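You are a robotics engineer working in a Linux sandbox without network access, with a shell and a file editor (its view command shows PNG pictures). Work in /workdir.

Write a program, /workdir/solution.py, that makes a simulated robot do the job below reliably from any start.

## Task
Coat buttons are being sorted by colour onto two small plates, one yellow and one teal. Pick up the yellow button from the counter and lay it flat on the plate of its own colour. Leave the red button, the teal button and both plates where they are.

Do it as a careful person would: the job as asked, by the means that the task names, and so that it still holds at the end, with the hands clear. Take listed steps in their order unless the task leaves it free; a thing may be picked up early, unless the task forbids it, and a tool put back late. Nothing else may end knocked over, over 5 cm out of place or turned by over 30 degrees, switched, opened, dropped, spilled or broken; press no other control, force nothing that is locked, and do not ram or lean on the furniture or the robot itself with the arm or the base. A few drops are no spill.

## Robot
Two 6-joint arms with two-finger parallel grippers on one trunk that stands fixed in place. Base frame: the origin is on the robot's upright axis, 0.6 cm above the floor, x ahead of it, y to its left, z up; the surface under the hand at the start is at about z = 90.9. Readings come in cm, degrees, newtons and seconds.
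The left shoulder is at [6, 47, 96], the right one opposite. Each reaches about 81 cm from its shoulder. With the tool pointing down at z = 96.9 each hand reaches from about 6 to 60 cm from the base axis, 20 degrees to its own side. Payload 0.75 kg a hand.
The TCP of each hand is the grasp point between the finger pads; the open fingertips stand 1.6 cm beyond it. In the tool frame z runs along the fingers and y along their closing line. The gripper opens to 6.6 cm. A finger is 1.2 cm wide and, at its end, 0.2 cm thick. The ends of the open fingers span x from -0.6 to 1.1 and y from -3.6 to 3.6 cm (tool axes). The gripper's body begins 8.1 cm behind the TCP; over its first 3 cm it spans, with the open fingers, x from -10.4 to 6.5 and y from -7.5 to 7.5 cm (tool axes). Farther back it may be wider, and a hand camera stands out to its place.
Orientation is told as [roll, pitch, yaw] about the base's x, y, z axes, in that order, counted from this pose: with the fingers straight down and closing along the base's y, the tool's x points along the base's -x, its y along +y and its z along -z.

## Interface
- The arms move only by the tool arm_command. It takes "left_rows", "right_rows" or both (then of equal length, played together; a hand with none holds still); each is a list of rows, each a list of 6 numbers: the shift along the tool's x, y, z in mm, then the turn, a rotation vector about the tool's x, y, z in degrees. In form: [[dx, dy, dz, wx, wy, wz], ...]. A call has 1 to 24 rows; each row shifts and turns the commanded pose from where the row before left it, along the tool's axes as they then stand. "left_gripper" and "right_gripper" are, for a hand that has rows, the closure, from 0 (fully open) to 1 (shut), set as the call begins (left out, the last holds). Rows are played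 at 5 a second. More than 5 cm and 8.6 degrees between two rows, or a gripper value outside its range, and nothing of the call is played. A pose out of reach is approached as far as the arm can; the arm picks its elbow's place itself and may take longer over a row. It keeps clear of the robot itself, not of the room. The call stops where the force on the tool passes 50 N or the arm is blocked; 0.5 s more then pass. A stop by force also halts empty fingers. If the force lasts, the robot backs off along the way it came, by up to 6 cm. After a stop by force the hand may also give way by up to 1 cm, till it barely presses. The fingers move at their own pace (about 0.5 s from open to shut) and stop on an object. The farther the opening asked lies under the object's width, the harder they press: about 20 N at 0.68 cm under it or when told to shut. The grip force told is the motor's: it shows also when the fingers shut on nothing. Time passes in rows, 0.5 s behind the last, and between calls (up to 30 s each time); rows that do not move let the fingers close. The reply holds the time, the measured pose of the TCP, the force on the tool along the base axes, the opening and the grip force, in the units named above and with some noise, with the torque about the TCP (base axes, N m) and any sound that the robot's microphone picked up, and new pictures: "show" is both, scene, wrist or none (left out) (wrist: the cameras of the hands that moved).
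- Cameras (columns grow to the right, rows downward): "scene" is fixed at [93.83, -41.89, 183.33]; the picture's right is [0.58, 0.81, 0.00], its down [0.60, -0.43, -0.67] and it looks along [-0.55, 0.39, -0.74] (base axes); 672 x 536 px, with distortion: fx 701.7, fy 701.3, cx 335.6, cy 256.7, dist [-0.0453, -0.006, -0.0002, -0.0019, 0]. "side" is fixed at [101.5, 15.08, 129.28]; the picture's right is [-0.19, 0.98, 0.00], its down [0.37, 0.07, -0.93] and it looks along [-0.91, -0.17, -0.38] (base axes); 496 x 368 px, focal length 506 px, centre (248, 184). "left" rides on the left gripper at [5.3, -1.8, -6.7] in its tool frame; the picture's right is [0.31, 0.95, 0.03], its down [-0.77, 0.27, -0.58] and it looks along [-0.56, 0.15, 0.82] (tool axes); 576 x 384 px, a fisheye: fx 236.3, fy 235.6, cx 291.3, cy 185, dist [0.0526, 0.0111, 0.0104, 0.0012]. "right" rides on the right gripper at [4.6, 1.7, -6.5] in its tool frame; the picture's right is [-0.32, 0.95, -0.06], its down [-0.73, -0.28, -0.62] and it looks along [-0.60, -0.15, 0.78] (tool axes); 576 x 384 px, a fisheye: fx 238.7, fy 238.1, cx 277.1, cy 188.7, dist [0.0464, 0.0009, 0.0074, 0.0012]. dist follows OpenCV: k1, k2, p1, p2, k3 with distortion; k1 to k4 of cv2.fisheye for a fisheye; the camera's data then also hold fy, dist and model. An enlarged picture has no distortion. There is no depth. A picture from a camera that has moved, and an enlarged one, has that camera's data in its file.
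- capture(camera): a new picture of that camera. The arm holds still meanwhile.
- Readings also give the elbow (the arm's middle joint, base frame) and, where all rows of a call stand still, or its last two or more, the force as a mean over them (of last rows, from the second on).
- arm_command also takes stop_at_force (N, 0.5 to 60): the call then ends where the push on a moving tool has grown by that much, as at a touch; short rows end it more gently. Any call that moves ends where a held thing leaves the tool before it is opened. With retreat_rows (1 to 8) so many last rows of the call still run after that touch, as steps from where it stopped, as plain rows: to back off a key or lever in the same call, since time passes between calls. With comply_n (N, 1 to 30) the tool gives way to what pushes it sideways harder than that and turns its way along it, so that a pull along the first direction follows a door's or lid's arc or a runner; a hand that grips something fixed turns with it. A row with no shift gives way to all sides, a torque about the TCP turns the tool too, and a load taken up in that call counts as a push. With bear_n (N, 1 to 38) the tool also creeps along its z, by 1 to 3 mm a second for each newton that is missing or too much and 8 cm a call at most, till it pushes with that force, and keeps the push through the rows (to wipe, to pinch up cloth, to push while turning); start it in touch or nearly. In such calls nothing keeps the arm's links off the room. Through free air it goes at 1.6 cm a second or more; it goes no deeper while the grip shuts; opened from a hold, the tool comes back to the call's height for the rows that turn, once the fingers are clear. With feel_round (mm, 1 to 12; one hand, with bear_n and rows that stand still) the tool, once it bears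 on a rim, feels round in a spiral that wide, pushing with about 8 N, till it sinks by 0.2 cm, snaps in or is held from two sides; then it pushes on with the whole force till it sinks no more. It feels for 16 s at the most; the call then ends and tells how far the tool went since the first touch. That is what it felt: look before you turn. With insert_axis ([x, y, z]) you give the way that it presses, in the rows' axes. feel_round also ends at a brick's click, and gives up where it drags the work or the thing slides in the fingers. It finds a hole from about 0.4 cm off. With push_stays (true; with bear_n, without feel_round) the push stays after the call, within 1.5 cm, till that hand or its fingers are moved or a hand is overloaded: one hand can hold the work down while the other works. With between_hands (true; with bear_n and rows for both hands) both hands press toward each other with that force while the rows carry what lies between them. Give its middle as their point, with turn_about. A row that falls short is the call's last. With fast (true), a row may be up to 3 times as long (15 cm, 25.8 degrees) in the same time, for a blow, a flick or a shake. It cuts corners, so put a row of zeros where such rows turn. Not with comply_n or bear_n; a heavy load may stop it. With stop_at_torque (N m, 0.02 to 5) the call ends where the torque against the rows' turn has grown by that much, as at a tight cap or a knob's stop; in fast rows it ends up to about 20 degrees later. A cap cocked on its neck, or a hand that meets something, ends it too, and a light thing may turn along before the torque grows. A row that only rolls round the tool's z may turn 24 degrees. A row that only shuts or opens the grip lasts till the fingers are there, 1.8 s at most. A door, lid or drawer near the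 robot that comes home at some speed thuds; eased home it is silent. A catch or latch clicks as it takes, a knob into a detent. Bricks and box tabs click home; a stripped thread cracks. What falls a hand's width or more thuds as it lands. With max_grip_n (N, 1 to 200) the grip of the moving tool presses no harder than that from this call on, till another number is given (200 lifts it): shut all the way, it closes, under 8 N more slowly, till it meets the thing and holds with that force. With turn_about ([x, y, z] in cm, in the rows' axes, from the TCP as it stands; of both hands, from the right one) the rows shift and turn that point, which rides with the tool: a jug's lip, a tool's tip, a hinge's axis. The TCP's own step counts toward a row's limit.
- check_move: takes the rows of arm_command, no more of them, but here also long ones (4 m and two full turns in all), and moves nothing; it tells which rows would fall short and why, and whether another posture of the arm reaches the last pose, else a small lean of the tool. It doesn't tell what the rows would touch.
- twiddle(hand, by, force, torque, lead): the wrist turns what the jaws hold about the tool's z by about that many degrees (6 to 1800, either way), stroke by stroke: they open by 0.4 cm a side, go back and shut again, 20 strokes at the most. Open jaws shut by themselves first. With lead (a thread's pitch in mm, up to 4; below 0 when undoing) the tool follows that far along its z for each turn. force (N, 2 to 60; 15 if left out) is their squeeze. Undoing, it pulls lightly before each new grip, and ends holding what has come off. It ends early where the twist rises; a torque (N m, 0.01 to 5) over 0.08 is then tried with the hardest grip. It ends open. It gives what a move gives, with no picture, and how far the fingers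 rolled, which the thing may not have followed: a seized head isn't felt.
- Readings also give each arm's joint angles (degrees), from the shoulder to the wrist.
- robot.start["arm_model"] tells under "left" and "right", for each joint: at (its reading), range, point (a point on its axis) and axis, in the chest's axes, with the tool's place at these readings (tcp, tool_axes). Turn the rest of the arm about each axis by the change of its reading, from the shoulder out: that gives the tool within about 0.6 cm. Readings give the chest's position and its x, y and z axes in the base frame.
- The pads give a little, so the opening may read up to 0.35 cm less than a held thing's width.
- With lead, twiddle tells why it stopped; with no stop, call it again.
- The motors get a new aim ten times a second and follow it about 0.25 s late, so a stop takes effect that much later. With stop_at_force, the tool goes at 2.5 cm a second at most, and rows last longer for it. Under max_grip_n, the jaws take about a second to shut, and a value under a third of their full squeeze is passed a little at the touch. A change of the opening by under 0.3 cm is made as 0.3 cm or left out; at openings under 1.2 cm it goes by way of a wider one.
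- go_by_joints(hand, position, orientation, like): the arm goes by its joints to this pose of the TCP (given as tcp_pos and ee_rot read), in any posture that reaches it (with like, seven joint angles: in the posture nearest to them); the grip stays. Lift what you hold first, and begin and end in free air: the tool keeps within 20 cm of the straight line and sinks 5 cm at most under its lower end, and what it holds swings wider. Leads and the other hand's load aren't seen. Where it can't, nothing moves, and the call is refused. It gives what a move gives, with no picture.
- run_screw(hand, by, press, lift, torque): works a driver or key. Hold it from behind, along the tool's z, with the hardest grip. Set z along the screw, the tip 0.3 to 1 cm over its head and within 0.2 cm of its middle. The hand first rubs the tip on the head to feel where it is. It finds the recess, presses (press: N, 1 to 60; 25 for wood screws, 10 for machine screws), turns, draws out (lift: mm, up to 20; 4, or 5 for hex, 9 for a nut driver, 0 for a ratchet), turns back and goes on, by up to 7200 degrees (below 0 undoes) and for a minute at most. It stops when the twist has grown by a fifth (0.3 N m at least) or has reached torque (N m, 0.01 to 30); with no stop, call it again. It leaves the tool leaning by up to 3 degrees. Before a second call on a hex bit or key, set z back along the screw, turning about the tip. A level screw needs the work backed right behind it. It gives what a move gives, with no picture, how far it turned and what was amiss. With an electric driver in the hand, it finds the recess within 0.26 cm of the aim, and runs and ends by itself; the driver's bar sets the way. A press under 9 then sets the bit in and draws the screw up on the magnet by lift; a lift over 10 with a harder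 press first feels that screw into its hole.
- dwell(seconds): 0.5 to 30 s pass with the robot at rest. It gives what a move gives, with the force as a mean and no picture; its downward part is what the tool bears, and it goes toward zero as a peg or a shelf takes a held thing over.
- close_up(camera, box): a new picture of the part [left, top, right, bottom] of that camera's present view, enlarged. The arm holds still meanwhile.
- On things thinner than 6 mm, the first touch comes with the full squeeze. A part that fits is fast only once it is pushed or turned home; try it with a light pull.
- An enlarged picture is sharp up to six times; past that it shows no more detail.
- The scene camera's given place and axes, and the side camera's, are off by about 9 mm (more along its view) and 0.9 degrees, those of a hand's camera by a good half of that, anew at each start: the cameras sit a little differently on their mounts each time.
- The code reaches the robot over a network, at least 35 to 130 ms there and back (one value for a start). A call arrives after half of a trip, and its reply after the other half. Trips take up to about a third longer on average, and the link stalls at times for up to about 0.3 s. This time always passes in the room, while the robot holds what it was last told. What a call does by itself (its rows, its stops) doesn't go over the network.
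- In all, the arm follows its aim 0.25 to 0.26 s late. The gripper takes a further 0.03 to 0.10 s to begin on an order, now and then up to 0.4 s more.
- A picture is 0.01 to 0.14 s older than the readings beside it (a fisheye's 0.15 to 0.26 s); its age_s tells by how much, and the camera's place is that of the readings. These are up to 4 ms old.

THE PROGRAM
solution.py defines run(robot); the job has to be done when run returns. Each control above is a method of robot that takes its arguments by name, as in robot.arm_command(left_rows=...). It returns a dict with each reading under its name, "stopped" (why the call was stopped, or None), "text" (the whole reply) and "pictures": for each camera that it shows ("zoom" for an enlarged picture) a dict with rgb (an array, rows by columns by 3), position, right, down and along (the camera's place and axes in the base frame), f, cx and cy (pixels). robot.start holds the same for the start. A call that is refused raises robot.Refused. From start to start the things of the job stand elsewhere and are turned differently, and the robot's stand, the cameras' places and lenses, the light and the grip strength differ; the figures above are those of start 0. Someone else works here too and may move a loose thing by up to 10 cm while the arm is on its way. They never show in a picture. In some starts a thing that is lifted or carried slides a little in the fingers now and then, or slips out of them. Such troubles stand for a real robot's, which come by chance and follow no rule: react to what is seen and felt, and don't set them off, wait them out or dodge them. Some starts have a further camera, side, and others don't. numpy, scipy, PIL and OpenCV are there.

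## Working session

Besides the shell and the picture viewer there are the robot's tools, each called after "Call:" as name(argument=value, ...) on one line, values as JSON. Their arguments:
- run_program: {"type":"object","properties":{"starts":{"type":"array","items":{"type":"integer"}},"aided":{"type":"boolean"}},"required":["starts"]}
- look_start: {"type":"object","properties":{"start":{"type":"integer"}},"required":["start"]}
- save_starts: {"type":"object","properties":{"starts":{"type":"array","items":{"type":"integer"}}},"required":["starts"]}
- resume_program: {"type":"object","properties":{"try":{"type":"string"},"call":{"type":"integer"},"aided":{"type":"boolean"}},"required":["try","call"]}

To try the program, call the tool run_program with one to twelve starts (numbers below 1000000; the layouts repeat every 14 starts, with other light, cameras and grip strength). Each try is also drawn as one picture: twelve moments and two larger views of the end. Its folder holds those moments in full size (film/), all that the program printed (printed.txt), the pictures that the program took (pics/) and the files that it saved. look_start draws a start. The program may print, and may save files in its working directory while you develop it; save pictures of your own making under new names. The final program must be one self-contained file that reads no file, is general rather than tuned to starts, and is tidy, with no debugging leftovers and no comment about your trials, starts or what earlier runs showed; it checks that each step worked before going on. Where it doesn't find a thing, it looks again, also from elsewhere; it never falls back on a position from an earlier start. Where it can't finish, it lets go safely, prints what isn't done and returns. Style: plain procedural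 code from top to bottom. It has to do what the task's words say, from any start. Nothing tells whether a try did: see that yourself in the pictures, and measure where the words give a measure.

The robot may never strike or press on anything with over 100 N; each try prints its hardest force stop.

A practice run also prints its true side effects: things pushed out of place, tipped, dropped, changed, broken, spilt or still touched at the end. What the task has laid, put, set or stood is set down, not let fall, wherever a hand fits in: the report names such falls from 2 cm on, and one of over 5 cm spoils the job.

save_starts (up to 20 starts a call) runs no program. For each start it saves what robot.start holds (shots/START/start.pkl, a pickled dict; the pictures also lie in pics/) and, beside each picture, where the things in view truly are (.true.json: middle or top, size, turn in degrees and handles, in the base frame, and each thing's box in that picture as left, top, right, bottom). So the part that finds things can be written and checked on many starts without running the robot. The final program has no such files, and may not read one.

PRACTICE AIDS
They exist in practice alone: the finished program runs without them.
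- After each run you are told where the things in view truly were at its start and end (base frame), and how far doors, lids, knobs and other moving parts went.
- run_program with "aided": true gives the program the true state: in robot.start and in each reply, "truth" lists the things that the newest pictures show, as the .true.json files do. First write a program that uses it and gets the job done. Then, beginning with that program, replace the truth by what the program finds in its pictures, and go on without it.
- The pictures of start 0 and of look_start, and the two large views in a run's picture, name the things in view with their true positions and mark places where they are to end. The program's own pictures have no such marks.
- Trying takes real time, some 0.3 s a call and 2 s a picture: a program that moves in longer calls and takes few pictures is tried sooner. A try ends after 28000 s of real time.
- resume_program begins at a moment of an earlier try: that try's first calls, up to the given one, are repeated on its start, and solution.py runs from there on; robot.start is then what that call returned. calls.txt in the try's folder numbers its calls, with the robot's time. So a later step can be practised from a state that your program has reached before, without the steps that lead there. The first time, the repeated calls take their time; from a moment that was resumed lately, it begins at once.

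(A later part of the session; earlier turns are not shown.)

```bash
cd /workdir && sed -i 's/false/False/g; s/true/True/g' dev/exp9.py && cat dev/exp9.py | cut -c1-300 && cat dev/core.py
```

```text
_main=run
def experiment(robot):
    robot.start={**robot.dwell(seconds=0.5),'pictures':dict.fromkeys(['scene','side','left','right'])}
    robot.start['arm_model']=ARM
    _main(robot)
ARM={"left": {"at": [59.69, 9.82, 0.0, 71.11, 0.0, 99.81, 59.6], "range": [[-175.0, 175.0], [-104.0, 70.0], [0.0, 0.0], [2.0, 178.0], [-175.0, 175.0], [-105.0, 126.0], [-175.0, 175.0]], "point": [[6.0, 47.0, -4.8], [6.0, 47.0, 0.0], [6.0, 47.0, 0.0], [11.54, 37.52, 28.55], [21.51, 20.47, 31.7], [26.
"""Pick the yellow button off the counter and lay it flat on the yellow plate.

Lengths are in cm and angles in degrees, in the base frame unless said otherwise.
"""
from itertools import combinations
from types import SimpleNamespace

import cv2
import numpy as np
from scipy.optimize import least_squares
from scipy.signal import fftconvolve
from scipy.spatial.transform import Rotation

UP = np.array([0.0, 0.0, 1.0])
TOOL_DOWN = np.diag([-1.0, 1.0, -1.0])

# The robot.
HANDS = ("left", "right")
WAIST, SHOULDER, ELBOW, WRIST = 0, 1, 3, 5
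SLACK = np.array([0.12, 1.0, 0.0, 0.45, 0.06, 0.2, 0.06])  # how far friction lets each joint trail
TIP_CORNER = np.array([1.1, 0.0, 1.6])  # between the fingertips, on the camera's side (tool axes)
TIP_THICKNESS = 0.16
FULL_OPENING = 6.6
PICK_OPENING = 3.6
RELEASE_OPENING = 3.0
MAX_LEAN = 42

# Rough sizes and colours of the things.
PLATE_RADIUS, PLATE_HEIGHT = 8.8, 2.0
EDGE_HEIGHT = 1.7  # of the rim's outer edge
WELL_RADIUS, WELL_HEIGHT = 4.8, 0.5
BUTTON_RADIUS, BUTTON_HEIGHT = 1.15, 0.4
HOLE_SPAN = 0.8  # between opposite thread holes
HUES = {"yellow": (25, 12), "red": (2, 10), "teal": (90, 18)}  # middle, half width (OpenCV hue)

CARRY_HEIGHT = PLATE_HEIGHT + 1.3


class Unfinished(Exception):
    """The job can't be taken further."""


# ---------------------------------------------------------------- geometry

def unit(vector):
    return vector / np.linalg.norm(vector)


def flat_distance(a, b):
    return np.linalg.norm(a[:2] - b[:2])


def at_height(point, z):
    return np.array([point[0], point[1], z])


def turn(vector):
    return Rotation.from_rotvec(vector, degrees=True).as_matrix()


def turn_vector(matrix):
    return Rotation.from_matrix(matrix).as_rotvec(degrees=True)


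def slope(normal):
    return np.degrees(np.arccos(np.clip(normal[2], -1, 1)))


def tool_axes(heading, lean, roll=0.0):
    """Fingers down, their tips swung by `lean` toward `heading`, closing across it."""
    return Rotation.from_euler("yxz", [-lean, roll, heading], degrees=True).as_matrix() @ TOOL_DOWN


def ahead_and_across(heading):
    axes = turn(UP * heading)
    return axes[:, 0], axes[:, 1]


# ---------------------------------------------------------------- moving

def tool_pose(job, hand):
    axes = Rotation.from_euler("xyz", job.now[f"{hand}_ee_rot"], degrees=True).as_matrix()
    return np.array(job.now[f"{hand}_tcp_pos"]), axes @ TOOL_DOWN


def fingertips(job, hand):
    position, axes = tool_pose(job, hand)
    return position + axes @ TIP_CORNER


def joints(job, hand):
    return np.array(job.now[f"{hand}_joint angles"])


def shoulder(job, hand):
    return np.add(job.now["arm_model"][hand]["point"][SHOULDER], job.now["chest position"])


def bearing(job, hand, spot):
    way = spot - shoulder(job, hand)
    return np.degrees(np.arctan2(way[1], way[0]))


def in_workspace(job, spot):
    ways = [spot - shoulder(job, hand) for hand in HANDS]
    return any(way[0] > 12 and abs(way[2]) < 12 and np.linalg.norm(way) < 80 for way in ways)


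def kinematics(job, hand, angles):
    """TCP, tool axes and the fingertips' Jacobian (per degree) at these joint angles."""
    model = job.now["arm_model"][hand]
    frame, origin = np.eye(3), np.array(job.now["chest position"], float)
    hinges = []
    for axis, point, change in zip(np.array(model["axis"]), np.array(model["point"]),
                                   angles - model["at"]):
        pivot = origin + frame @ point
        hinges.append((frame @ axis, pivot))
        frame = frame @ turn(axis * change)
        origin = pivot - frame @ point
    position, axes = origin + frame @ model["tcp"], frame @ np.transpose(model["tool_axes"])
    tips = position + axes @ TIP_CORNER
    columns = [np.r_[np.radians(np.cross(axis, tips - pivot)), axis] for axis, pivot in hinges]
    return position, axes, np.transpose(columns)


def joints_for(job, hand, spot, axes):
    """The joint angles, nearest to the present ones, that put the fingertips at a spot."""
    angles = joints(job, hand)
    for _ in range(20):
        position, frame, jacobian = kinematics(job, hand, angles)
        miss = np.r_[spot - position - frame @ TIP_CORNER, turn_vector(axes @ frame.T)]
        if np.linalg.norm(miss) < 0.001:
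            return angles
        step = np.linalg.pinv(jacobian) @ miss
        angles = angles + step / max(1, abs(step).max() / 10)
    raise Unfinished("a place is out of the arm's reach")


def least_lean(job, hand, spot, heading=None):
    """The lean that lets the fingertips reach a spot with a bent elbow; over MAX_LEAN if none."""
    model = job.now["arm_model"][hand]
    points = np.array(model["point"])
    upper, fore = np.linalg.norm(np.diff(points[[SHOULDER, ELBOW, WRIST]], axis=0), axis=1)
    wrist = np.array(model["tool_axes"]) @ (points[WRIST] - model["tcp"]) - TIP_CORNER
    heading = bearing(job, hand, spot) if heading is None else heading
    for lean in range(3, 90):
        span = spot + tool_axes(heading, lean) @ wrist - shoulder(job, hand)
        if np.linalg.norm(span) < 0.975 * (upper + fore):
            break
    return lean


def drive(job, hand, change):
    """Turn the joints by `change`, taking up their slack first; idle joints are relaxed."""
    start, lag = joints(job, hand), job.lag[hand]
    way = np.sign(change) * (abs(change) > 0.08)
    lead = way * np.maximum(SLACK, way * lag)
    shift, swing = np.linalg.norm((kinematics(job, hand, start)[2] @ change).reshape(2, 3), axis=1)
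    count = int(max(shift / 3, swing / 5, abs(change).max() / 4)) + 1
    path = [start + lag, start + (lag + lead) / 2]
    path += [start + lead + change * step / count for step in range(count + 1)]
    poses = [kinematics(job, hand, angles)[:2] for angles in path + path[-1:]]
    rows = [np.r_[10 * a.T @ (q - p), turn_vector(a.T @ b)].tolist()
            for (p, a), (q, b) in zip(poses, poses[1:])]
    job.now.update(job.robot.arm_command(**{f"{hand}_rows": rows}))
    moved = joints(job, hand) - start
    lag = np.where(way * moved > 0.15, way * SLACK, abs(way) * (lead + change - moved))
    job.lag[hand] = np.zeros(7) if job.now["stopped"] else lag


def nudge(job, hand, shift):
    """Shift the fingertips a little, by the three joints that do it most exactly."""
    used = [WAIST, SHOULDER, WRIST]
    change = np.zeros(7)
    change[used] = np.linalg.solve(kinematics(job, hand, joints(job, hand))[2][:3, used], shift)
    drive(job, hand, change)


def settle(job, hand, spot, within):
    """Nudge the fingertips to a spot near by, to within so much sideways."""
    for _ in range(5):
        miss = spot - fingertips(job, hand)
        if np.linalg.norm(miss[:2]) < within and abs(miss[2]) < 0.3:
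            return
        nudge(job, hand, miss)


def travel(job, hand, spot, axes, holding=False):
    """Take the fingertips along a straight line, leg by leg; stop if the held button is lost."""
    begin, begin_axes = fingertips(job, hand), tool_pose(job, hand)[1]
    swing = turn_vector(axes @ begin_axes.T)
    length = 6 if holding else 15
    legs = int(max(np.linalg.norm(spot - begin) / length, np.linalg.norm(swing) / 40)) + 1
    for share in np.arange(1, legs + 1) / legs:
        goal, goal_axes = begin + (spot - begin) * share, turn(swing * share) @ begin_axes
        for _ in range(3):
            drive(job, hand, joints_for(job, hand, goal, goal_axes) - joints(job, hand))
            if holding and not holds_button(job, hand):
                return
            if np.linalg.norm(goal - fingertips(job, hand)) < 2.5:
                break
        else:
            raise Unfinished("the arm is held up on its way")


def touch_down(job, hand, spot):
    """Lower the fingertips toward a spot till they stall, and leave them resting without load."""
    heights = []
    for _ in range(24):
        miss = spot - fingertips(job, hand)
        if miss[2] > 2:
            break
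        steering = 0.7 if miss[2] < -0.25 else 0.0
        descent = 0.3 if heights else max(-miss[2] - 0.8, 0.3)
        nudge(job, hand, at_height(steering * miss, -descent))
        heights.append(fingertips(job, hand)[2])
        steps = 2 if heights[-1] < spot[2] + 0.3 else 3
        if len(heights) > steps and np.ptp(heights[-1 - steps:]) < 0.04 * steps:
            drive(job, hand, np.zeros(7))
            if fingertips(job, hand)[2] < heights[-1] + 0.08:
                return True
            heights = []
    return False


def opening(job, hand):
    return job.now[f"{hand}_gripper_width"]


def set_opening(job, hand, width):
    job.now.update(job.robot.arm_command(**{
        f"{hand}_rows": [[0.0] * 6] * 4, f"{hand}_gripper": 1 - width / FULL_OPENING}))


def holds_button(job, hand):
    return opening(job, hand) > 0.15 and job.now[f"{hand}_grasp_force"] > 3


def hover(job, hand, target, back=0.0, twist=0.0):
    """Bring the fingertips `back` short of a target in free air, turned `twist` from facing it."""
    heading = bearing(job, hand, target) + twist
    spot = target - back * ahead_and_across(heading)[0]
    travel(job, hand, spot, tool_axes(heading, least_lean(job, hand, spot, heading)))


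def park(job, hand):
    """Draw a hand back toward its own shoulder, out of the other's way and the cameras' view."""
    home = shoulder(job, hand)
    hover(job, hand, home + [20, -14 * np.sign(home[1]), 19])


# ---------------------------------------------------------------- cameras

def make_view(job, camera, picture):
    """A picture with its lens and pose; a hand camera's pose gets the measured corrections."""
    position = np.array(picture["position"], float)
    axes = np.column_stack([picture["right"], picture["down"], picture["along"]])
    if camera in HANDS:
        tips = fingertips(job, camera)
        position += tool_pose(job, camera)[1] @ job.mount.get(camera, np.zeros(3))
        position, axes = tips + job.tilt[camera] @ (position - tips), job.tilt[camera] @ axes
    matrix = np.array([[picture["f"], 0, picture["cx"]],
                       [0, picture.get("fy", picture["f"]), picture["cy"]], [0, 0, 1.0]])
    return SimpleNamespace(
        camera=camera, rgb=np.ascontiguousarray(picture["rgb"], np.uint8), position=position,
        axes=axes, matrix=matrix, dist=np.array(picture.get("dist", np.zeros(5)), float),
        lens=cv2.fisheye if picture.get("model") == "fisheye" else cv2)


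def rays(view, pixels):
    pixels = np.array(pixels, float).reshape(-1, 1, 2)
    ideal = view.lens.undistortPoints(pixels, view.matrix, view.dist).reshape(-1, 2)
    directions = np.c_[ideal, np.ones(len(ideal))] @ view.axes.T
    return directions / np.linalg.norm(directions, axis=1, keepdims=True)


def look(job, camera):
    return make_view(job, camera, job.robot.capture(camera=camera)["pictures"][camera])


def look_closely(job, wide, spot, radius):
    """Enlarge what lies within `radius` of a spot in a wide view; None if it is out of view."""
    local = (spot - wide.position) @ wide.axes
    pixel = wide.lens.projectPoints(local.reshape(1, 1, 3), np.zeros(3), np.zeros(3),
                                    wide.matrix, wide.dist)[0].ravel()
    size = wide.rgb.shape[1::-1]
    if local[2] <= 0 or (pixel < 0).any() or (pixel > size).any():
        return None
    half = np.clip(wide.matrix[0, 0] * radius / np.linalg.norm(local), 40, 130)
    box = np.r_[np.maximum(pixel - half, 0), np.minimum(pixel + half, size)]
    reply = job.robot.close_up(camera=wide.camera, box=box.astype(int).tolist())
    return make_view(job, wide.camera, reply["pictures"]["zoom"])


# ---------------------------------------------------------------- seeing

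def colour_mask(rgb, colour, least_saturation=0):
    hue, saturation, value = cv2.split(cv2.cvtColor(cv2.GaussianBlur(rgb, (3, 3), 0),
                                                    cv2.COLOR_RGB2HSV))
    middle, half = HUES[colour]
    near = abs((hue.astype(int) - middle + 90) % 180 - 90) <= half
    coloured = (saturation >= least_saturation) & (saturation * (value / 255) > 24)
    return (near & coloured & (value > 45)).astype(np.uint8)


def warmth(rgb):
    """A brightness that is high on yellow and that a white sheen raises little."""
    return cv2.GaussianBlur(rgb @ np.float32([1, 0, -0.5]), (3, 3), 0)


def find_outlines(mask):
    return cv2.findContours(mask, cv2.RETR_EXTERNAL, cv2.CHAIN_APPROX_NONE)[0]


def colour_outlines(view, colour):
    """Outlines by a loose mask, which allows for sheen, and a strict one, which omits glare."""
    return [outline for least_saturation in (0, 110)
            for outline in find_outlines(colour_mask(view.rgb, colour, least_saturation))]


def outline_rays(view, outline):
    """The rays through an outline, except where it runs along the picture's border."""
    inside = ((outline > 0) & (outline + 1 < view.rgb.shape[1::-1])).all(axis=2)
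    return rays(view, outline)[inside.ravel()]


def circle_through(points):
    solution = np.linalg.lstsq(np.c_[2 * points, np.ones(len(points))],
                               (points ** 2).sum(axis=1), rcond=None)[0]
    return solution[:2], np.sqrt(max(solution[2] + solution[:2] @ solution[:2], 1e-12))


def fit_outline(points, tolerance):
    """The circle round a partly hidden disc: its middle, its radius and the share that is seen."""
    best, best_score = None, 5
    for trio in np.random.default_rng(0).integers(len(points), size=(120, 3)):
        middle, radius = circle_through(points[trio])
        if radius > np.ptp(points, axis=0).max():
            continue
        error = np.linalg.norm(points - middle, axis=1) / radius - 1
        score = (abs(error) < tolerance).sum() - 0.3 * (error > tolerance).sum()
        if score > best_score:
            best, best_score = points[abs(error) < tolerance], score
    if best is None:
        return None, 0.0, 0.0
    middle, radius = circle_through(best)
    angles = np.sort(np.arctan2(*(best - middle).T))
    gaps = np.diff(angles, append=angles[0] + 2 * np.pi)
    arc = gaps[gaps < 0.6].sum() / (2 * np.pi)
    fill = cv2.contourArea(np.float32(points / radius)) / np.pi
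    return middle, radius, min(arc, fill)


def find_discs(view, colour):
    """Level discs, the best seen first: (way to the middle, radius, share seen) per cm of depth."""
    fits = []
    for outline in colour_outlines(view, colour):
        area = cv2.contourArea(outline)
        if area < 25:
            continue
        directions = outline_rays(view, outline)
        if directions[:, 2].max() < -0.1:
< truncated lines 371-525 >
...he rest."""
    order = [job.hand, "scene", "side", *HANDS]
    return [camera for camera in dict.fromkeys(order) if camera in job.robot.start["pictures"]]


def survey(job):
    """Find the yellow plate, and the counter's height with it, where two viewpoints agree."""
    sightings = []
    for back in (None, 12, 3, 20, 8):
        if back:
            guess = sightings[-1][1] if sightings else np.add(job.now["chest position"], [45, 0, 0])
            hand, other = sorted(HANDS, key=lambda side: flat_distance(shoulder(job, side), guess))
            park(job, other)
            hover(job, hand, guess + 14 * UP, back)
        for camera in cameras(job):
            view = look(job, camera)
            sightings += [(view.position, middle) for middle in range_plates(job, view)]
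        pairs = [(one, two) for (here, one), (there, two) in combinations(sightings, 2)
                 if np.linalg.norm(here - there) > 4 and np.linalg.norm(one - two) < 4.5]
        if pairs:
            job.plate = np.median(np.concatenate(pairs), axis=0)
            job.level = job.plate[2] - PLATE_HEIGHT
            return
    raise Unfinished("the yellow plate was not found")


def update_plate(job, view):
    """Follow the plate; a distant view, being less exact, only tells if it has been moved."""
    near = view.camera == job.hand and flat_distance(view.position, job.plate) < 19
    for middle in find_plates(job, view, "yellow", 0.3 if near else 0.6):
        moved = flat_distance(middle, job.plate)
        if moved < 2 * PLATE_RADIUS:
            if near or moved > 4:
                job.plate = middle
            return True
    return False


def look_for_plate(job):
    return any(update_plate(job, look(job, camera)) for camera in cameras(job))


def spot_button(job, view):
    """Where this view shows the yellow button, on the counter or at its plate; else None."""
    update_plate(job, view)
    places = [(spot, 3) for spot in find_buttons(job, view, "yellow")[:3]]
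    places.append((at_height(job.plate, job.level + PLATE_HEIGHT / 2), PLATE_RADIUS + 3))
    for place, radius in places:
        sighting = sight_button(job, view, place, radius)
        if sighting:
            way = sighting[1]
            return view.position + way * (place[2] - view.position[2]) / way[2]
    return None


def search_button(job):
    """Look with every camera, and again with the hands elsewhere, till the button is found."""
    first, second = sorted(HANDS, key=lambda hand: hand != job.hand)
    moves = [(None, None)] + [(first, 9)] * (first == job.hand) + [(first, None), (second, None)]
    moves += [(hand, back) for hand in (first, second) for back in (22, 13, 4, None)]
    for hand, back in moves:
        if back:
            beyond = max(flat_distance(shoulder(job, hand), job.plate) - 62, 0)
            hover(job, hand, at_height(job.plate, job.level + 14), back + beyond)
        elif hand:
            park(job, hand)
        for camera in cameras(job):
            job.button = spot_button(job, look(job, camera))
            if job.button is not None:
                return
    raise Unfinished("the yellow button was not found")


# ---------------------------------------------------------------- the steps of the job

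def choose_hand(job):
    """Take the hand that reaches button and plate most upright, and park the other."""
    if job.hand and flat_distance(job.button, job.plate) < PLATE_RADIUS + 3:
        return
    strain = {hand: max(least_lean(job, hand, job.button), least_lean(job, hand, job.plate) - 12)
              for hand in HANDS}
    job.hand, other = sorted(HANDS, key=lambda hand: strain[hand] - 10 * (hand == job.hand))
    if flat_distance(fingertips(job, other), shoulder(job, other)) > 27:
        park(job, other)


def correct_tilt(job, hand, normal, point):
    """Note the hand's true tilt from the normal that a level thing seems to have; mend a point."""
    levelling, tips = turn(np.degrees(np.cross(normal, UP))), fingertips(job, hand)
    job.tilt[hand] = levelling @ job.tilt[hand]
    return tips + levelling @ (point - tips)


def calibrate(job, hand):
    """Over the yellow plate, measure how the hand's camera sits and how the hand is tilted."""
    set_opening(job, hand, RELEASE_OPENING)
    job.mount[hand] = np.zeros(3)
    for height, twist in ((9, 0), (8, 0), (8, 30), (8, -30), (7, 0)):
        target = at_height(job.plate, job.level + height)
        slant = 27 + min(least_lean(job, hand, target), 24)
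        hover(job, hand, target, (height - PLATE_HEIGHT) * np.tan(np.radians(slant)), twist)
        close = look_closely(job, look(job, hand), fingertips(job, hand), 3.6)
        error = find_mount_error(job, hand, close)
        if error is not None:
            job.mount[hand] = error
            break
        look_for_plate(job)
    view = look(job, hand)
    for rough in range_plates(job, view)[:1]:
        normal, middle = plate_pose(view, rough)
        if slope(normal) < 10 and np.linalg.norm(middle - job.plate) < 6:
            job.plate = correct_tilt(job, hand, normal, middle)
            level = job.plate[2] - EDGE_HEIGHT
            job.button, job.level = job.button + (level - job.level) * UP, level


def measure_button(job, hand, radius, touching=False):
    """Set the button's place and normal from the hand's camera; False if it isn't there.

    A button that lies free on the counter is level, so it also shows how the hand is truly
    tilted, and, with the fingertips touching beside it, how far off and how large it truly is.
    One that stands propped against the plate's rim is gripped as if it lay on the counter.
    """
    wide = look(job, hand)
    sighting = sight_button(job, wide, job.button, radius)
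    if not sighting:
        return False
    normal, way, face_up = sighting
    spot = wide.position + way
    free = (flat_distance(spot, job.plate) > PLATE_RADIUS + 3 or
            any(flat_distance(spot, disc) < 2 for disc in find_buttons(job, wide, "yellow")))
    if free and slope(normal) < 14:
        scale = (normal @ (fingertips(job, hand) - wide.position) + BUTTON_HEIGHT) / (normal @ way)
        if touching and not face_up:
            spot = wide.position + way * scale
        elif touching and abs(scale * job.hole_span / HOLE_SPAN - 1) < 0.12:
            spot, job.hole_span = wide.position + way * scale, job.hole_span * scale
        spot, normal = correct_tilt(job, hand, normal, spot), UP
        job.level = spot[2] - BUTTON_HEIGHT
    elif flat_distance(spot, job.plate) > PLATE_RADIUS - 0.7 and 0.8 < spot[2] - job.level < 1.8:
        spot, normal = at_height(spot, job.level + BUTTON_HEIGHT), UP
    job.button, job.button_normal = spot, normal
    return True


def inspect_button(job, hand, twist):
    """Measure button and plate from just above the button, and note what lies around them."""
    hover(job, hand, at_height(job.button, job.level + 7), 1.5, twist)
    set_opening(job, hand, PICK_OPENING)
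    if not measure_button(job, hand, 6):
        return False
    view = look(job, hand)
    update_plate(job, view)
    job.neighbours = [(plate, PLATE_RADIUS) for plate in find_plates(job, view, "teal", 0.3)]
    job.neighbours += [(button, BUTTON_RADIUS) for button in find_buttons(job, view, "red")]
    job.neighbours.append((job.plate, PLATE_RADIUS))
    return True


def lies_in_well(job):
    return slope(job.button_normal) < 6 and flat_distance(job.button, job.plate) < WELL_RADIUS - 1


def lies_on_counter(job):
    return (flat_distance(job.button, job.plate) > WELL_RADIUS + 2 and
            job.button[2] < job.level + PLATE_HEIGHT - 0.6)


def plan_grip(job, hand, twist):
    """The heading and lean that keep the hand upright and the fingers off their neighbours."""
    place_lean = least_lean(job, hand, place_spot(job, hand))
    options = []
    for swing in range(-75, 76, 15):
        heading = bearing(job, hand, job.button) + swing
        lean = max(least_lean(job, hand, job.button, heading), min(place_lean - 12, 18))
        ahead, across = ahead_and_across(heading)
        if lies_on_counter(job):
            fingers = [job.button + side * (PICK_OPENING / 2 + 0.2 * rise) * across
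                       - rise * np.tan(np.radians(lean)) * ahead
                       for side in (-1, 1) for rise in (0, PLATE_HEIGHT)]
            crowding = max(0, *(radius + 1.2 - flat_distance(finger, middle)
                                for finger in fingers for middle, radius in job.neighbours))
        else:
            crowding = abs(across @ (job.button - job.plate)) / WELL_RADIUS
        if lean <= MAX_LEAN:
            options.append((lean + 0.1 * abs(swing - twist) + 40 * crowding, heading, lean))
    if not options or place_lean > MAX_LEAN:
        raise Unfinished("the button or the plate is out of reach")
    return min(options)[1:]


def level_axes(job, hand, heading, lean, normal=UP):
    """The tool axes to ask for so that both fingertips truly stand equally high over a surface."""
    normal = job.tilt[hand].T @ normal
    roll = -np.degrees(np.arctan2(normal @ ahead_and_across(heading)[1], normal[2]))
    return tool_axes(heading, lean, np.clip(roll, -15, 15))


def grip_spot(job, hand):
    """Where the fingertips' corner goes so that the pads' lowest part meets the button's middle."""
    axes = job.tilt[hand] @ tool_pose(job, hand)[1]
    lean = max(-axes[:, 0] @ job.button_normal, 0.01)
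    ahead = unit(np.cross(axes[:, 1], UP))
    return job.button - BUTTON_HEIGHT * job.button_normal - min(0.45, 0.1 / lean) * ahead


def finger_roll(job, hand):
    """By how much the line between the fingertips truly slopes against the button's face."""
    return np.degrees(job.tilt[hand] @ tool_pose(job, hand)[1][:, 1] @ job.button_normal)


def duck_under_rim(job, hand, spot):
    """Where the plate's rim is in the way down to a spot, go down outside the rim first."""
    overlap = PLATE_RADIUS + 2 - flat_distance(spot, job.plate)
    if overlap > 0:
        outside = spot + overlap * unit(at_height(spot - job.plate, 0))
        for height in (PLATE_HEIGHT + 1.3, 1.0):
            settle(job, hand, outside + height * UP, 0.3)


def straddle_button(job, hand, twist):
    """Stand the open fingertips on either side of the button; False if that did not work."""
    planned = job.button
    heading, lean = plan_grip(job, hand, twist)
    ahead, across = ahead_and_across(heading)
    for attempt in range(5):
        travel(job, hand, job.button + 3.3 * UP - 0.4 * ahead,
               level_axes(job, hand, heading, lean + 4, job.button_normal))
        if not measure_button(job, hand, 2.5) or flat_distance(job.button, planned) > 2:
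            return False
        if attempt == 0 and abs(finger_roll(job, hand)) > 1.3:
            continue
        spot = grip_spot(job, hand)
        if lies_on_counter(job):
            duck_under_rim(job, hand, spot)
        settle(job, hand, spot + 1.2 * UP, 0.15)
        if not touch_down(job, hand, spot):
            return False
        measure_button(job, hand, 2.2, touching=True)
        miss = grip_spot(job, hand) - fingertips(job, hand)
        errors = np.abs([miss @ ahead, miss @ across, miss[2], finger_roll(job, hand)])
        if (errors < [0.25, 0.35, 0.3, 2.5 + 0.3 * attempt]).all():
            return True
        nudge(job, hand, 2 * UP)
    return False


def pick_up(job, hand, twist):
    if not straddle_button(job, hand, twist):
        return False
    job.grip_lean = np.degrees(np.arcsin(-tool_pose(job, hand)[1][:, 0] @ job.button_normal))
    set_opening(job, hand, 0.0)
    if opening(job, hand) < 1.6 * BUTTON_RADIUS:
        return False
    settle(job, hand, at_height(fingertips(job, hand), job.level + CARRY_HEIGHT), 1.0)
    return holds_button(job, hand)


def place_spot(job, hand):
    """The middle of the plate's well, or a little short of it at a long reach."""
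    middle = at_height(job.plate, job.level + WELL_HEIGHT)
    short = 0.4 + np.clip((least_lean(job, hand, middle) - 18) / 5, 0, 1.8)
    return middle - short * ahead_and_across(bearing(job, hand, middle))[0]


def lay_down(job, hand):
    """Carry the button low to the plate and set it on the well's floor, unless it slips out."""
    for _ in range(8):
        seen = look_for_plate(job)
        spot = place_spot(job, hand)
        heading = bearing(job, hand, spot)
        if not seen:
            spot = fingertips(job, hand) - 3 * ahead_and_across(heading)[0]
        distance = flat_distance(spot, fingertips(job, hand))
        above = at_height(spot, job.level + CARRY_HEIGHT)
        lean = max(least_lean(job, hand, above), job.grip_lean + 3)
        if distance > 1:
            travel(job, hand, above, level_axes(job, hand, heading, lean), holding=True)
        if not holds_button(job, hand):
            return
        if seen and distance < 4.5:
            if touch_down(job, hand, spot) and fingertips(job, hand)[2] < spot[2] + 1.3:
                return
            settle(job, hand, above, 1.0)
    raise Unfinished("the button could not be brought down on the yellow plate")


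def let_go(job, hand):
    """Open the fingers a little wider than the button and lift them clear of the plates."""
    if opening(job, hand) < RELEASE_OPENING - 0.3:
        set_opening(job, hand, RELEASE_OPENING)
    rise = job.level + 5 - fingertips(job, hand)[2]
    if rise > 1:
        nudge(job, hand, UP * rise)


def move_button(job):
    """Find the button and move it, again and again till it is seen lying flat in the well."""
    for twist in (0, 0, 0, 30, -30, 0, 45, -45, 0, 0):
        search_button(job)
        choose_hand(job)
        hand = job.hand
        if hand not in job.mount:
            calibrate(job, hand)
        if not inspect_button(job, hand, twist):
            continue
        if lies_in_well(job):
            hover(job, hand, at_height(job.plate, job.level + 14), 10)
            return
        if pick_up(job, hand, twist):
            lay_down(job, hand)
        let_go(job, hand)
    raise Unfinished("the attempts are used up")


def give_up(job, hand):
    """Set down whatever is held right below the hand, and clear the hand."""
    try:
        if holds_button(job, hand):
            touch_down(job, hand, at_height(fingertips(job, hand), job.level))
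        let_go(job, hand)
    except job.robot.Refused as reason:
        print(f"Not done: the {hand} hand is not clear ({reason}).")


def run(robot):
    job = SimpleNamespace(
        robot=robot, now=dict(robot.start), hand=None, mount={}, hole_span=HOLE_SPAN,
        lag={hand: np.zeros(7) for hand in HANDS}, tilt={hand: np.eye(3) for hand in HANDS})
    try:
        survey(job)
        move_button(job)
        print("The yellow button lies flat on the yellow plate.")
    except (Unfinished, robot.Refused) as reason:
        print(f"Not done: the yellow button is not laid on the yellow plate ({reason}).")
        if job.hand:
            give_up(job, job.hand)
```

```bash
cd /workdir && sed -n 360,530p dev/core.py; cat dev/tail.py; cat dev/core.py dev/exp9.py dev/tail.py > solution.py && python3 -c "import ast;ast.parse(open('solution.py').read())" && python3 -c "import solution"
```

```text
            continue
        directions = outline_rays(view, outline)
        if directions[:, 2].max() < -0.1:
            points = directions[:, :2] / -directions[:, 2:]
            fits.append(fit_outline(points, 0.03 + 1.5 / np.sqrt(area)))
    discs = []
    for middle, radius, share in sorted(fits, key=lambda fit: -fit[2]):
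        if share > 0.3 and all(flat_distance(middle, way) + abs(radius - size) > 0.2 * radius
                               for way, size, _ in discs):
            discs.append((np.r_[middle, -1.0], radius, share))
    return discs


def range_plates(job, view):
    """The middles of the rims of what look like yellow plates, from how large they look."""
    middles = [view.position + way * PLATE_RADIUS / radius
               for way, radius, share in find_discs(view, "yellow") if share > 0.45]
    return [middle for middle in middles if in_workspace(job, middle)]


def find_plates(job, view, colour, least_share):
    """The middles of the rims of what look like plates on the counter."""
    depth = view.position[2] - job.level - EDGE_HEIGHT
    return [view.position + way * depth for way, radius, share in find_discs(view, colour)
            if share > least_share and 0.8 < radius * depth / PLATE_RADIUS < 1.25]


def plate_pose(view, middle):
    """The normal and middle of the circle of the yellow plate's rim, from a rough middle."""
    directions = outline_rays(view, np.concatenate(colour_outlines(view, "yellow")))

    def off_rim(pose, ways):
        normal, way = turn(np.r_[pose[:2], 0]) @ UP, pose[2:] - view.position
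        points = ways * (way @ normal / (ways @ normal))[:, None]
        return np.linalg.norm(points - way, axis=1) - PLATE_RADIUS

    pose = np.r_[0, 0, middle]
    for band in (0.7, 0.3, 0.12):
        near = directions[abs(off_rim(pose, directions)) < band]
        pose = least_squares(off_rim, pose, args=(near,), loss="cauchy", f_scale=band / 3).x
    return turn(np.r_[pose[:2], 0]) @ UP, pose[2:]


def find_buttons(job, view, colour):
    """The tops of what look like buttons on the counter, the nearest to the plate first."""
    depth = view.position[2] - job.level - BUTTON_HEIGHT
    spots = [view.position + way * depth for way, radius, share in find_discs(view, colour)
             if share > 0.5 and 0.7 < radius * depth / BUTTON_RADIUS < 1.7]
    return sorted((spot for spot in spots if in_workspace(job, spot)),
                  key=lambda spot: flat_distance(spot, job.plate))


def find_holes(view):
    """The pixels of a yellow button's four thread holes, in order round their middle."""
    warm = warmth(view.rgb)
    around = cv2.morphologyEx(warm, cv2.MORPH_CLOSE, np.ones((45, 45)))
    dark = ((warm < 0.6 * around) & (around > 40)).astype(np.uint8)
    _, _, stats, middles = cv2.connectedComponentsWithStats(dark)
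    yellow = colour_mask(view.rgb, "yellow")
    spots = []
    for (left, top, width, height, area), middle in zip(stats[1:], middles[1:]):
        patch = yellow[max(top - height, 0):top + 2 * height, max(left - width, 0):left + 2 * width]
        if area >= max(8, 0.45 * width * height) and patch.mean() > 0.6:
            spots.append((area, *middle))
    for four in map(np.array, combinations(sorted(spots, reverse=True)[:12], 4)):
        areas, pixels = four[:, 0], four[:, 1:]
        spokes = pixels - pixels.mean(axis=0)
        pixels = pixels[np.argsort(np.arctan2(*spokes.T))]
        length, width = np.linalg.svd(spokes, compute_uv=False)
        skew = np.linalg.norm(pixels[0] - pixels[1] + pixels[2] - pixels[3])
        square = skew < 0.17 * width and length < 4 * width
        if square and 4 < length * width / areas.mean() < 25 and areas[0] < 2 * areas[3]:
            return pixels
    return None


def button_pose(view, holes):
    """The normal of the plane where the holes form a square, and the way to them per cm of span."""
    directions = rays(view, holes)

    def corners(tilt):
        return directions / -(directions @ turn(np.r_[tilt, 0]) @ UP)[:, None]

    def unsquareness(tilt):
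        a, b = corners(tilt)[:2] - corners(tilt)[2:]
        return np.array([a @ a - b @ b, 2 * a @ b]) / (a @ a + b @ b)

    tilt = least_squares(unsquareness, np.zeros(2), method="lm").x
    points = corners(tilt)
    return turn(np.r_[tilt, 0]) @ UP, points.mean(axis=0) / np.linalg.norm(points[0] - points[2])


def find_plain_face(view, spot):
    """The middle of a yellow button that lies face down near a spot and as high, by its edge."""
    pitch, size = 0.05, 400
    corner = spot - np.array([1, 1, 0]) * pitch * size / 2
    plane = np.column_stack([[pitch, 0, 0], [0, pitch, 0], corner - view.position])
    plan = cv2.warpPerspective(cv2.GaussianBlur(view.rgb, (5, 5), 0),
                               view.matrix @ view.axes.T @ plane, (size, size),
                               flags=cv2.INTER_LINEAR | cv2.WARP_INVERSE_MAP)
    down, right = np.gradient(cv2.GaussianBlur(np.log(plan.sum(axis=2) + 30.0), (0, 0), 1.2))
    edges = (right + 1j * down) ** 2 / (right ** 2 + down ** 2 + 0.004 ** 2)
    spokes = np.add.outer(1j * np.arange(-32, 33), np.arange(-32, 33)) * pitch
    rings = [np.exp(-2j * np.angle(spokes)) * (abs(abs(spokes) - radius) < pitch)
             for radius in BUTTON_RADIUS * np.array([0.9, 1.0, 1.1, 1.2])]
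    roundness = np.max([fftconvolve(edges, ring / abs(ring).sum(), "same").real
                        for ring in rings], axis=0)
    roundness *= cv2.erode(colour_mask(plan, "yellow"), np.ones((21, 21)))
    if roundness.max() < (0.72 if view.camera in HANDS else 0.85):
        return None
    row, column = np.argwhere(roundness > roundness.max() - 0.02).mean(axis=0)
    return corner + pitch * np.array([column, row, 0])


def find_mount_error(job, hand, view):
    """How far the hand camera sits from its given place (tool axes), from both fingertips."""
    yellow = cv2.morphologyEx(colour_mask(view.rgb, "yellow"), cv2.MORPH_OPEN, np.ones((5, 5)))
    if yellow.mean() < 0.1:
        return None
    warm = warmth(view.rgb)
    bright = warm > 0.5 * np.median(warm[yellow > 0])
    backdrop = cv2.fillConvexPoly(np.zeros_like(yellow),
                                  cv2.convexHull(cv2.findNonZero(yellow * bright)), 1)
    fingers = cv2.morphologyEx(cv2.erode(backdrop, np.ones((15, 15))) * ~bright,
                               cv2.MORPH_OPEN, np.ones((5, 5)))
    outlines = find_outlines(fingers)
    if len(outlines) < 2:
        return None
    axes = job.tilt[hand] @ tool_pose(job, hand)[1]
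    ends = []
    for outline in sorted(outlines, key=cv2.contourArea)[-2:]:
        ways = rays(view, outline) @ axes
        ways /= np.hypot(ways[:, :1], ways[:, 2:])
        ends.append(ways[ways[:, 0] > ways[:, 0].max() - 0.003].mean(axis=0))
    apart = opening(job, hand) + TIP_THICKNESS
    to_tips = np.mean(ends, axis=0) * apart / np.linalg.norm(ends[0] - ends[1])
    error = (fingertips(job, hand) - view.position) @ axes - to_tips
    level_ends = abs(ends[0][0] - ends[1][0]) < 0.015
    return error if level_ends and np.linalg.norm(error) < 2.5 else None


def sight_button(job, wide, spot, radius):
    """Look closely near a spot for the yellow button: (normal, way to it, face up), or None."""
    close = look_closely(job, wide, spot, radius)
    if close is None:
        return None
    holes = find_holes(close)
    if holes is not None:
        normal, way = button_pose(close, holes)
        return normal, way * job.hole_span, True
    middle = find_plain_face(close, spot)
    return None if middle is None else (UP, middle - close.position, False)


# ---------------------------------------------------------------- finding the things

def cameras(job):
    """The working hand's camera first, then the fixed ones, then the rest."""
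    order = [job.hand, "scene", "side", *HANDS]
    return [camera for camera in dict.fromkeys(order) if camera in job.robot.start["pictures"]]


def survey(job):
    """Find the yellow plate, and the counter's height with it, where two viewpoints agree."""
    sightings = []
    for back in (None, 12, 3, 20, 8):
        if back:
            guess = sightings[-1][1] if sightings else np.add(job.now["chest position"], [45, 0, 0])
            hand, other = sorted(HANDS, key=lambda side: flat_distance(shoulder(job, side), guess))
            park(job, other)
            hover(job, hand, guess + 14 * UP, back)


# ======== development logging (not part of the final program)
import pickle as _pk, traceback as _tb, sys as _sys
np.set_printoptions(precision=2,suppress=True,linewidth=200)
_LOG=[]; _F=[None]; _J=[None]
def _say(*a): print(*a,file=_F[0],flush=True)
class _Rec:
    def __init__(s,r): s.r=r; s.start=r.start; s.Refused=r.Refused; _LOG.append(('start','',{},r.start))
    def __getattr__(s,n):
        def f(**k):
            r=getattr(s.r,n)(**k); st=[x.name for x in _tb.extract_stack() if x.name not in('f','w','drive','nudge','look','look_closely','<genexpr>')]; tag=st[-1]
            _LOG.append((n,'/'.join(st[-2:]),k,r))
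            if n=='arm_command':
                h='left' if 'left_rows' in k else 'right'; j=SimpleNamespace(now=r)
                _say('   .%3d %-11s'%(len(_LOG)-1,tag),h[0],'t%.0f'%r['t'],fingertips(j,h),r[h+'_ee_rot'],'Fz',r[h+'_ft_force'][2],'w',r[h+'_gripper_width'],r[h+'_grasp_force'],r['stopped'] or '',r.get('sound',''))
            return r
        return f
def _wrap(n):
    g=globals()[n]
    def w(job,*a,**k):
        _J[0]=job; r=g(job,*a,**k); x=''
        if n=='measure_button' and r: x='btn %s miss %s tilt %s span %.3f slope %.1f r %.1f'%(job.button,grip_spot(job,job.hand)-fingertips(job,job.hand),turn_vector(job.tilt[job.hand]),job.hole_span,slope(job.button_normal),flat_distance(job.button,job.plate))+' roll %.1f'%np.degrees((job.tilt[job.hand]@tool_pose(job,job.hand)[1])[2,1])
        if n in('range_plate','update_plate'): x='%s %s'%(a[0].camera,getattr(job,'plate',None))
        if n=='survey': x=job.plate
        if n=='spot_button': x=a[0].camera
        if n=='touch_down': x='expected %.2f got %.2f'%(a[1][2],fingertips(job,a[0])[2])
        if n=='choose_hand': x=job.hand
        _say('%3d'%(len(_LOG)-1),n,r,x); return r
    globals()[n]=w
for _n in 'survey update_plate spot_button choose_hand find_mount_error measure_button plan_grip touch_down pick_up lay_down lies_in_well'.split(): _wrap(_n)
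_run=globals().get('experiment',run)
def run(robot):
    _F[0]=open('log.txt','w')
    try: _run(_Rec(robot))
    finally: _pk.dump(_LOG,open('log.pkl','wb'))
```

Call:
resume_program(try="019_start62", call=309)

```text
start 62: the program ran to its end; ended at 485 s after 147 calls; force stops 0; side effects: none; picture: runs/020_start62/film.png
truly, at the start (base frame, cm): coat button middle [38.7, -2.7, 92.4], turned 149.0 degrees; used plate middle [50.4, 1.8, 93.2], turned -86.0 degrees; coat button middle [41.7, -9.2, 92.4], turned 91.0 degrees; dishwasher program dial middle [30.1, 12.8, 80.9], turned to 0.0 degrees (shut 0.0, open 240.0); small plate middle [55.1, 26.0, 93.2], turned 91.0 degrees; coat button middle [55.1, 26.0, 92.9], turned 91.0 degrees; slow cooker dial middle [35.2, 45.6, 98.2], turned to 0.0 degrees (shut 0.0, open 150.0); slow cooker lid middle [49.2, 50.9, 112.8], turned -69.0 degrees
truly, at the end (base frame, cm): coat button middle [50.2, 3.2, 92.9], turned -6.0 degrees; used plate middle [51.1, 1.7, 93.2], turned -89.0 degrees; coat button middle [41.7, -9.2, 92.4], turned 91.0 degrees; small plate middle [55.1, 26.0, 93.2], turned 91.0 degrees; coat button middle [55.1, 26.0, 92.9], turned 91.0 degrees; slow cooker dial middle [35.2, 45.6, 98.2], turned to 0.0 degrees (shut 0.0, open 150.0); slow cooker lid middle [49.2, 50.9, 112.8], turned -69.0 degrees; slow cooker middle [49.1, 50.9, 101.5], turned -69.0 degrees
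truly, parts that move: dishwasher program dial turns from 0 (shut) to 240 (open) degrees: 0 at the start, 0 to 0 on the way, 0 at the end; slow cooker dial turns from 0 (shut) to 150 (open) degrees: 0 at the start, 0 to 0 on the way, 0 at the end
The yellow button lies flat on the yellow plate.
```

```bash
cd /workdir && grep -v '^   \.' runs/020_start62/log.txt | cut -c1-220 | head -70; ls runs/020_start62
```

```text
  5 survey None [51.11  1.36 95.11]
  6 update_plate True scene [51.11  1.36 95.11]
  7 spot_button None scene
  8 update_plate True side [51.11  1.36 95.11]
  9 spot_button None side
 10 update_plate False left [51.11  1.36 95.11]
 11 spot_button [41.92  6.   94.11] left
 11 choose_hand None left
 15 find_mount_error None 
 16 update_plate True left [50.45  1.98 94.81]
 19 find_mount_error [0.04 0.16 0.91] 
 24 measure_button True btn [42.29  6.07 92.56] miss [ 0.98 -0.59 -6.99] tilt [ 1.41 -1.1   0.  ] span 0.800 slope 0.0 r 9.4 roll 1.8
 25 update_plate True left [51.01  2.42 93.86]
 25 lies_in_well False 
 25 plan_grip (np.float64(-18.459852688209892), 7) 
 28 measure_button True btn [42.1   5.8  92.56] miss [-0.16 -0.3  -3.36] tilt [ 1.41 -1.1   0.  ] span 0.800 slope 0.0 r 9.5 roll 0.2
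 39 touch_down True expected 92.16 got 92.18
 41 measure_button True btn [42.1   5.8  92.56] miss [ 0.02  0.   -0.02] tilt [ 1.41 -1.1   0.  ] span 0.800 slope 0.0 r 9.5 roll 1.9
 44 pick_up True 
 45 update_plate True left [50.92  2.45 93.86]
 48 update_plate True left [50.84  2.03 93.86]
 55 touch_down True expected 92.66 got 92.69
 55 lay_down None 
 58 update_plate True left [50.78  2.08 93.86]
 59 spot_button [50.8   2.49 93.16] left
 59 choose_hand None left
 63 measure_button True btn [50.19  2.85 94.05] miss [ 0.56 -0.62 -5.1 ] tilt [ 1.41 -1.1   0.  ] span 0.800 slope 31.4 r 1.0 roll 1.8
 64 update_plate True left [50.87  2.01 93.86]
 64 lies_in_well False 
 64 plan_grip (np.float64(-44.99459887737654), 21) 
 67 measure_button True btn [50.2   2.87 93.79] miss [ 0.18  0.47 -4.58] tilt [ 1.41 -1.1   0.  ] span 0.800 slope 41.0 r 1.1 roll 16.4
 70 measure_button True btn [50.18  2.88 93.78] miss [ 0.25  0.12 -3.41] tilt [ 1.41 -1.1   0.  ] span 0.800 slope 38.7 r 1.1 roll 16.5
 79 touch_down True expected 93.47 got 93.11
 81 measure_button True btn [50.13  2.91 93.72] miss [-0.01  0.06  0.34] tilt [ 1.41 -1.1   0.  ] span 0.800 slope 47.6 r 1.2 roll 16.9
 85 measure_button True btn [50.16  2.87 93.82] miss [ 0.41  0.13 -3.72] tilt [ 1.41 -1.1   0.  ] span 0.800 slope 39.2 r 1.1 roll 16.5
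 98 touch_down True expected 93.51 got 93.10
100 measure_button False 
104 measure_button True btn [48.93  3.85 93.82] miss [-1.26  0.85 -4.07] tilt [ 1.41 -1.1   0.  ] span 0.800 slope 0.0 r 2.7 roll 16.4
115 touch_down True expected 93.42 got 93.15
117 measure_button False 
121 measure_button True btn [49.03  3.97 93.82] miss [ 0.15 -0.1  -3.65] tilt [ 1.41 -1.1   0.  ] span 0.800 slope 0.0 r 2.7 roll -0.1
135 touch_down True expected 93.42 got 92.67
137 measure_button True btn [48.6   4.54 93.82] miss [-0.47  0.56  0.75] tilt [ 1.41 -1.1   0.  ] span 0.800 slope 0.0 r 3.4 roll -0.2
138 pick_up False 
140 update_plate True left [51.16  1.9  93.86]
141 spot_button [49.95  3.63 93.16] left
141 choose_hand None left
145 measure_button True btn [49.85  3.78 93.16] miss [ 0.78 -0.64 -6.97] tilt [ 1.41 -1.1   0.  ] span 0.800 slope 0.0 r 2.3 roll 1.8
146 update_plate True left [50.98  2.02 93.86]
146 lies_in_well True 
calls.txt
film
film.png
log.pkl
log.txt
pics
printed.txt
solution.py
```

View /workdir/runs/020_start62/film.png

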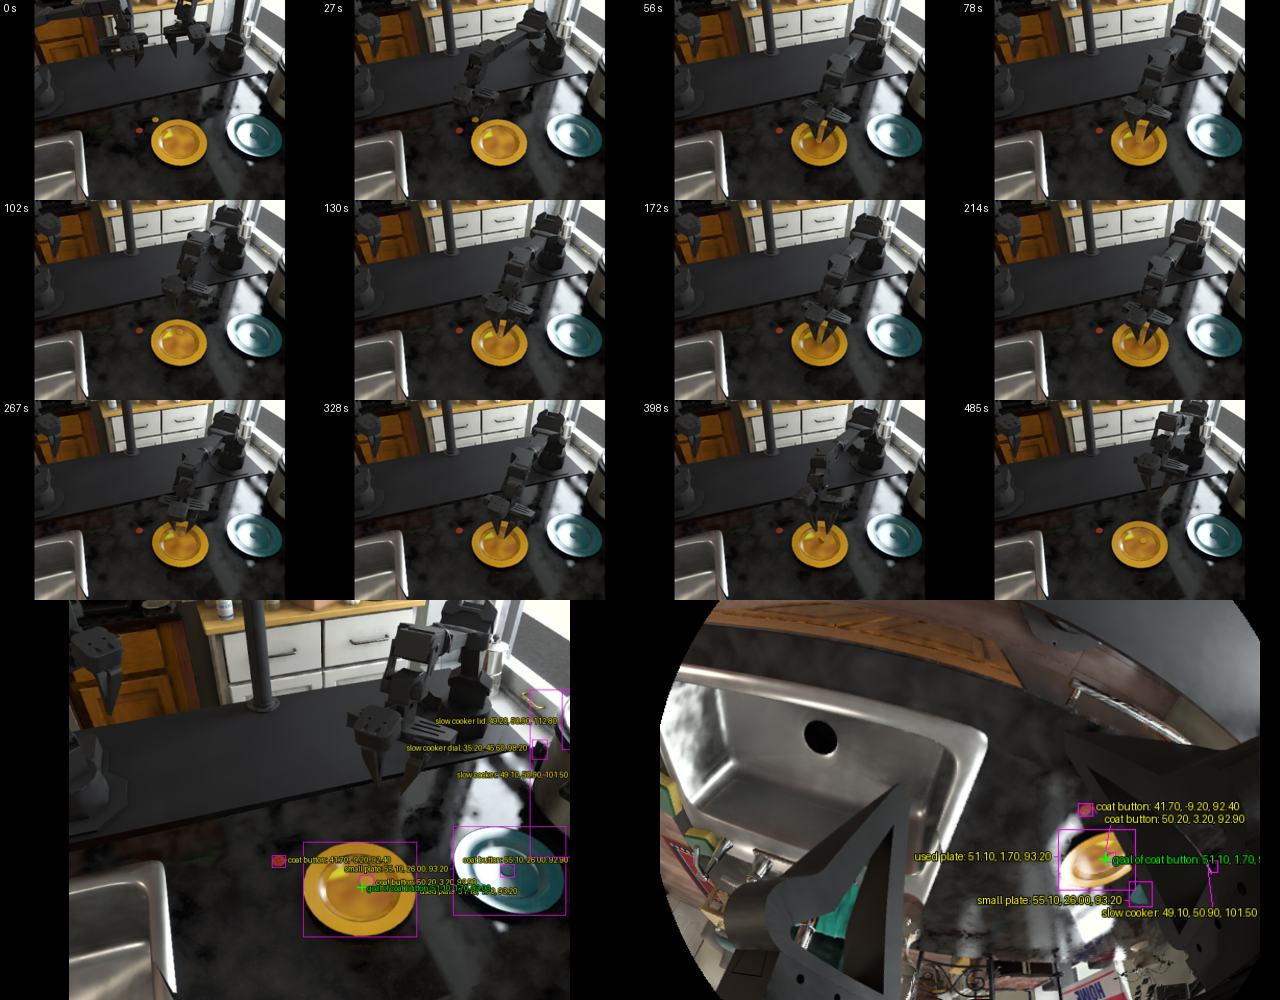

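```bash
cd /workdir && cat dev/pm.py; python3 dev/pm.py runs/020_start62 4 320 24 41 48 63 67 81 85 100 104 117 121 137 145
```

```text
import cv2,glob,sys,numpy as np,pickle
# pm.py run cols size idx...   (log indices; none = all pictures)
L=pickle.load(open(sys.argv[1]+'/log.pkl','rb')); c=int(sys.argv[2]); S=int(sys.argv[3])
idx=[int(x) for x in sys.argv[4:]] or [i for i,e in enumerate(L) if e[0] in('capture','close_up')]
t=[]
for i in idx:
    for n,p in L[i][3]['pictures'].items():
        im=np.ascontiguousarray(np.array(p['rgb'],np.uint8)[:,:,::-1]); k=S/max(im.shape[:2]); im=cv2.resize(im,None,fx=k,fy=k,interpolation=cv2.INTER_AREA)
        T=np.zeros((S,S,3),np.uint8); T[:im.shape[0],:im.shape[1]]=im[:S,:S]; t.append(cv2.putText(T,f'{i} {n}',(4,14),0,0.45,(0,255,0)))
t+=[t[0]*0]*(-len(t)%c)
cv2.imwrite('/tmp/m.png',np.vstack([np.hstack(t[i:i+c]) for i in range(0,len(t),c)]))
```

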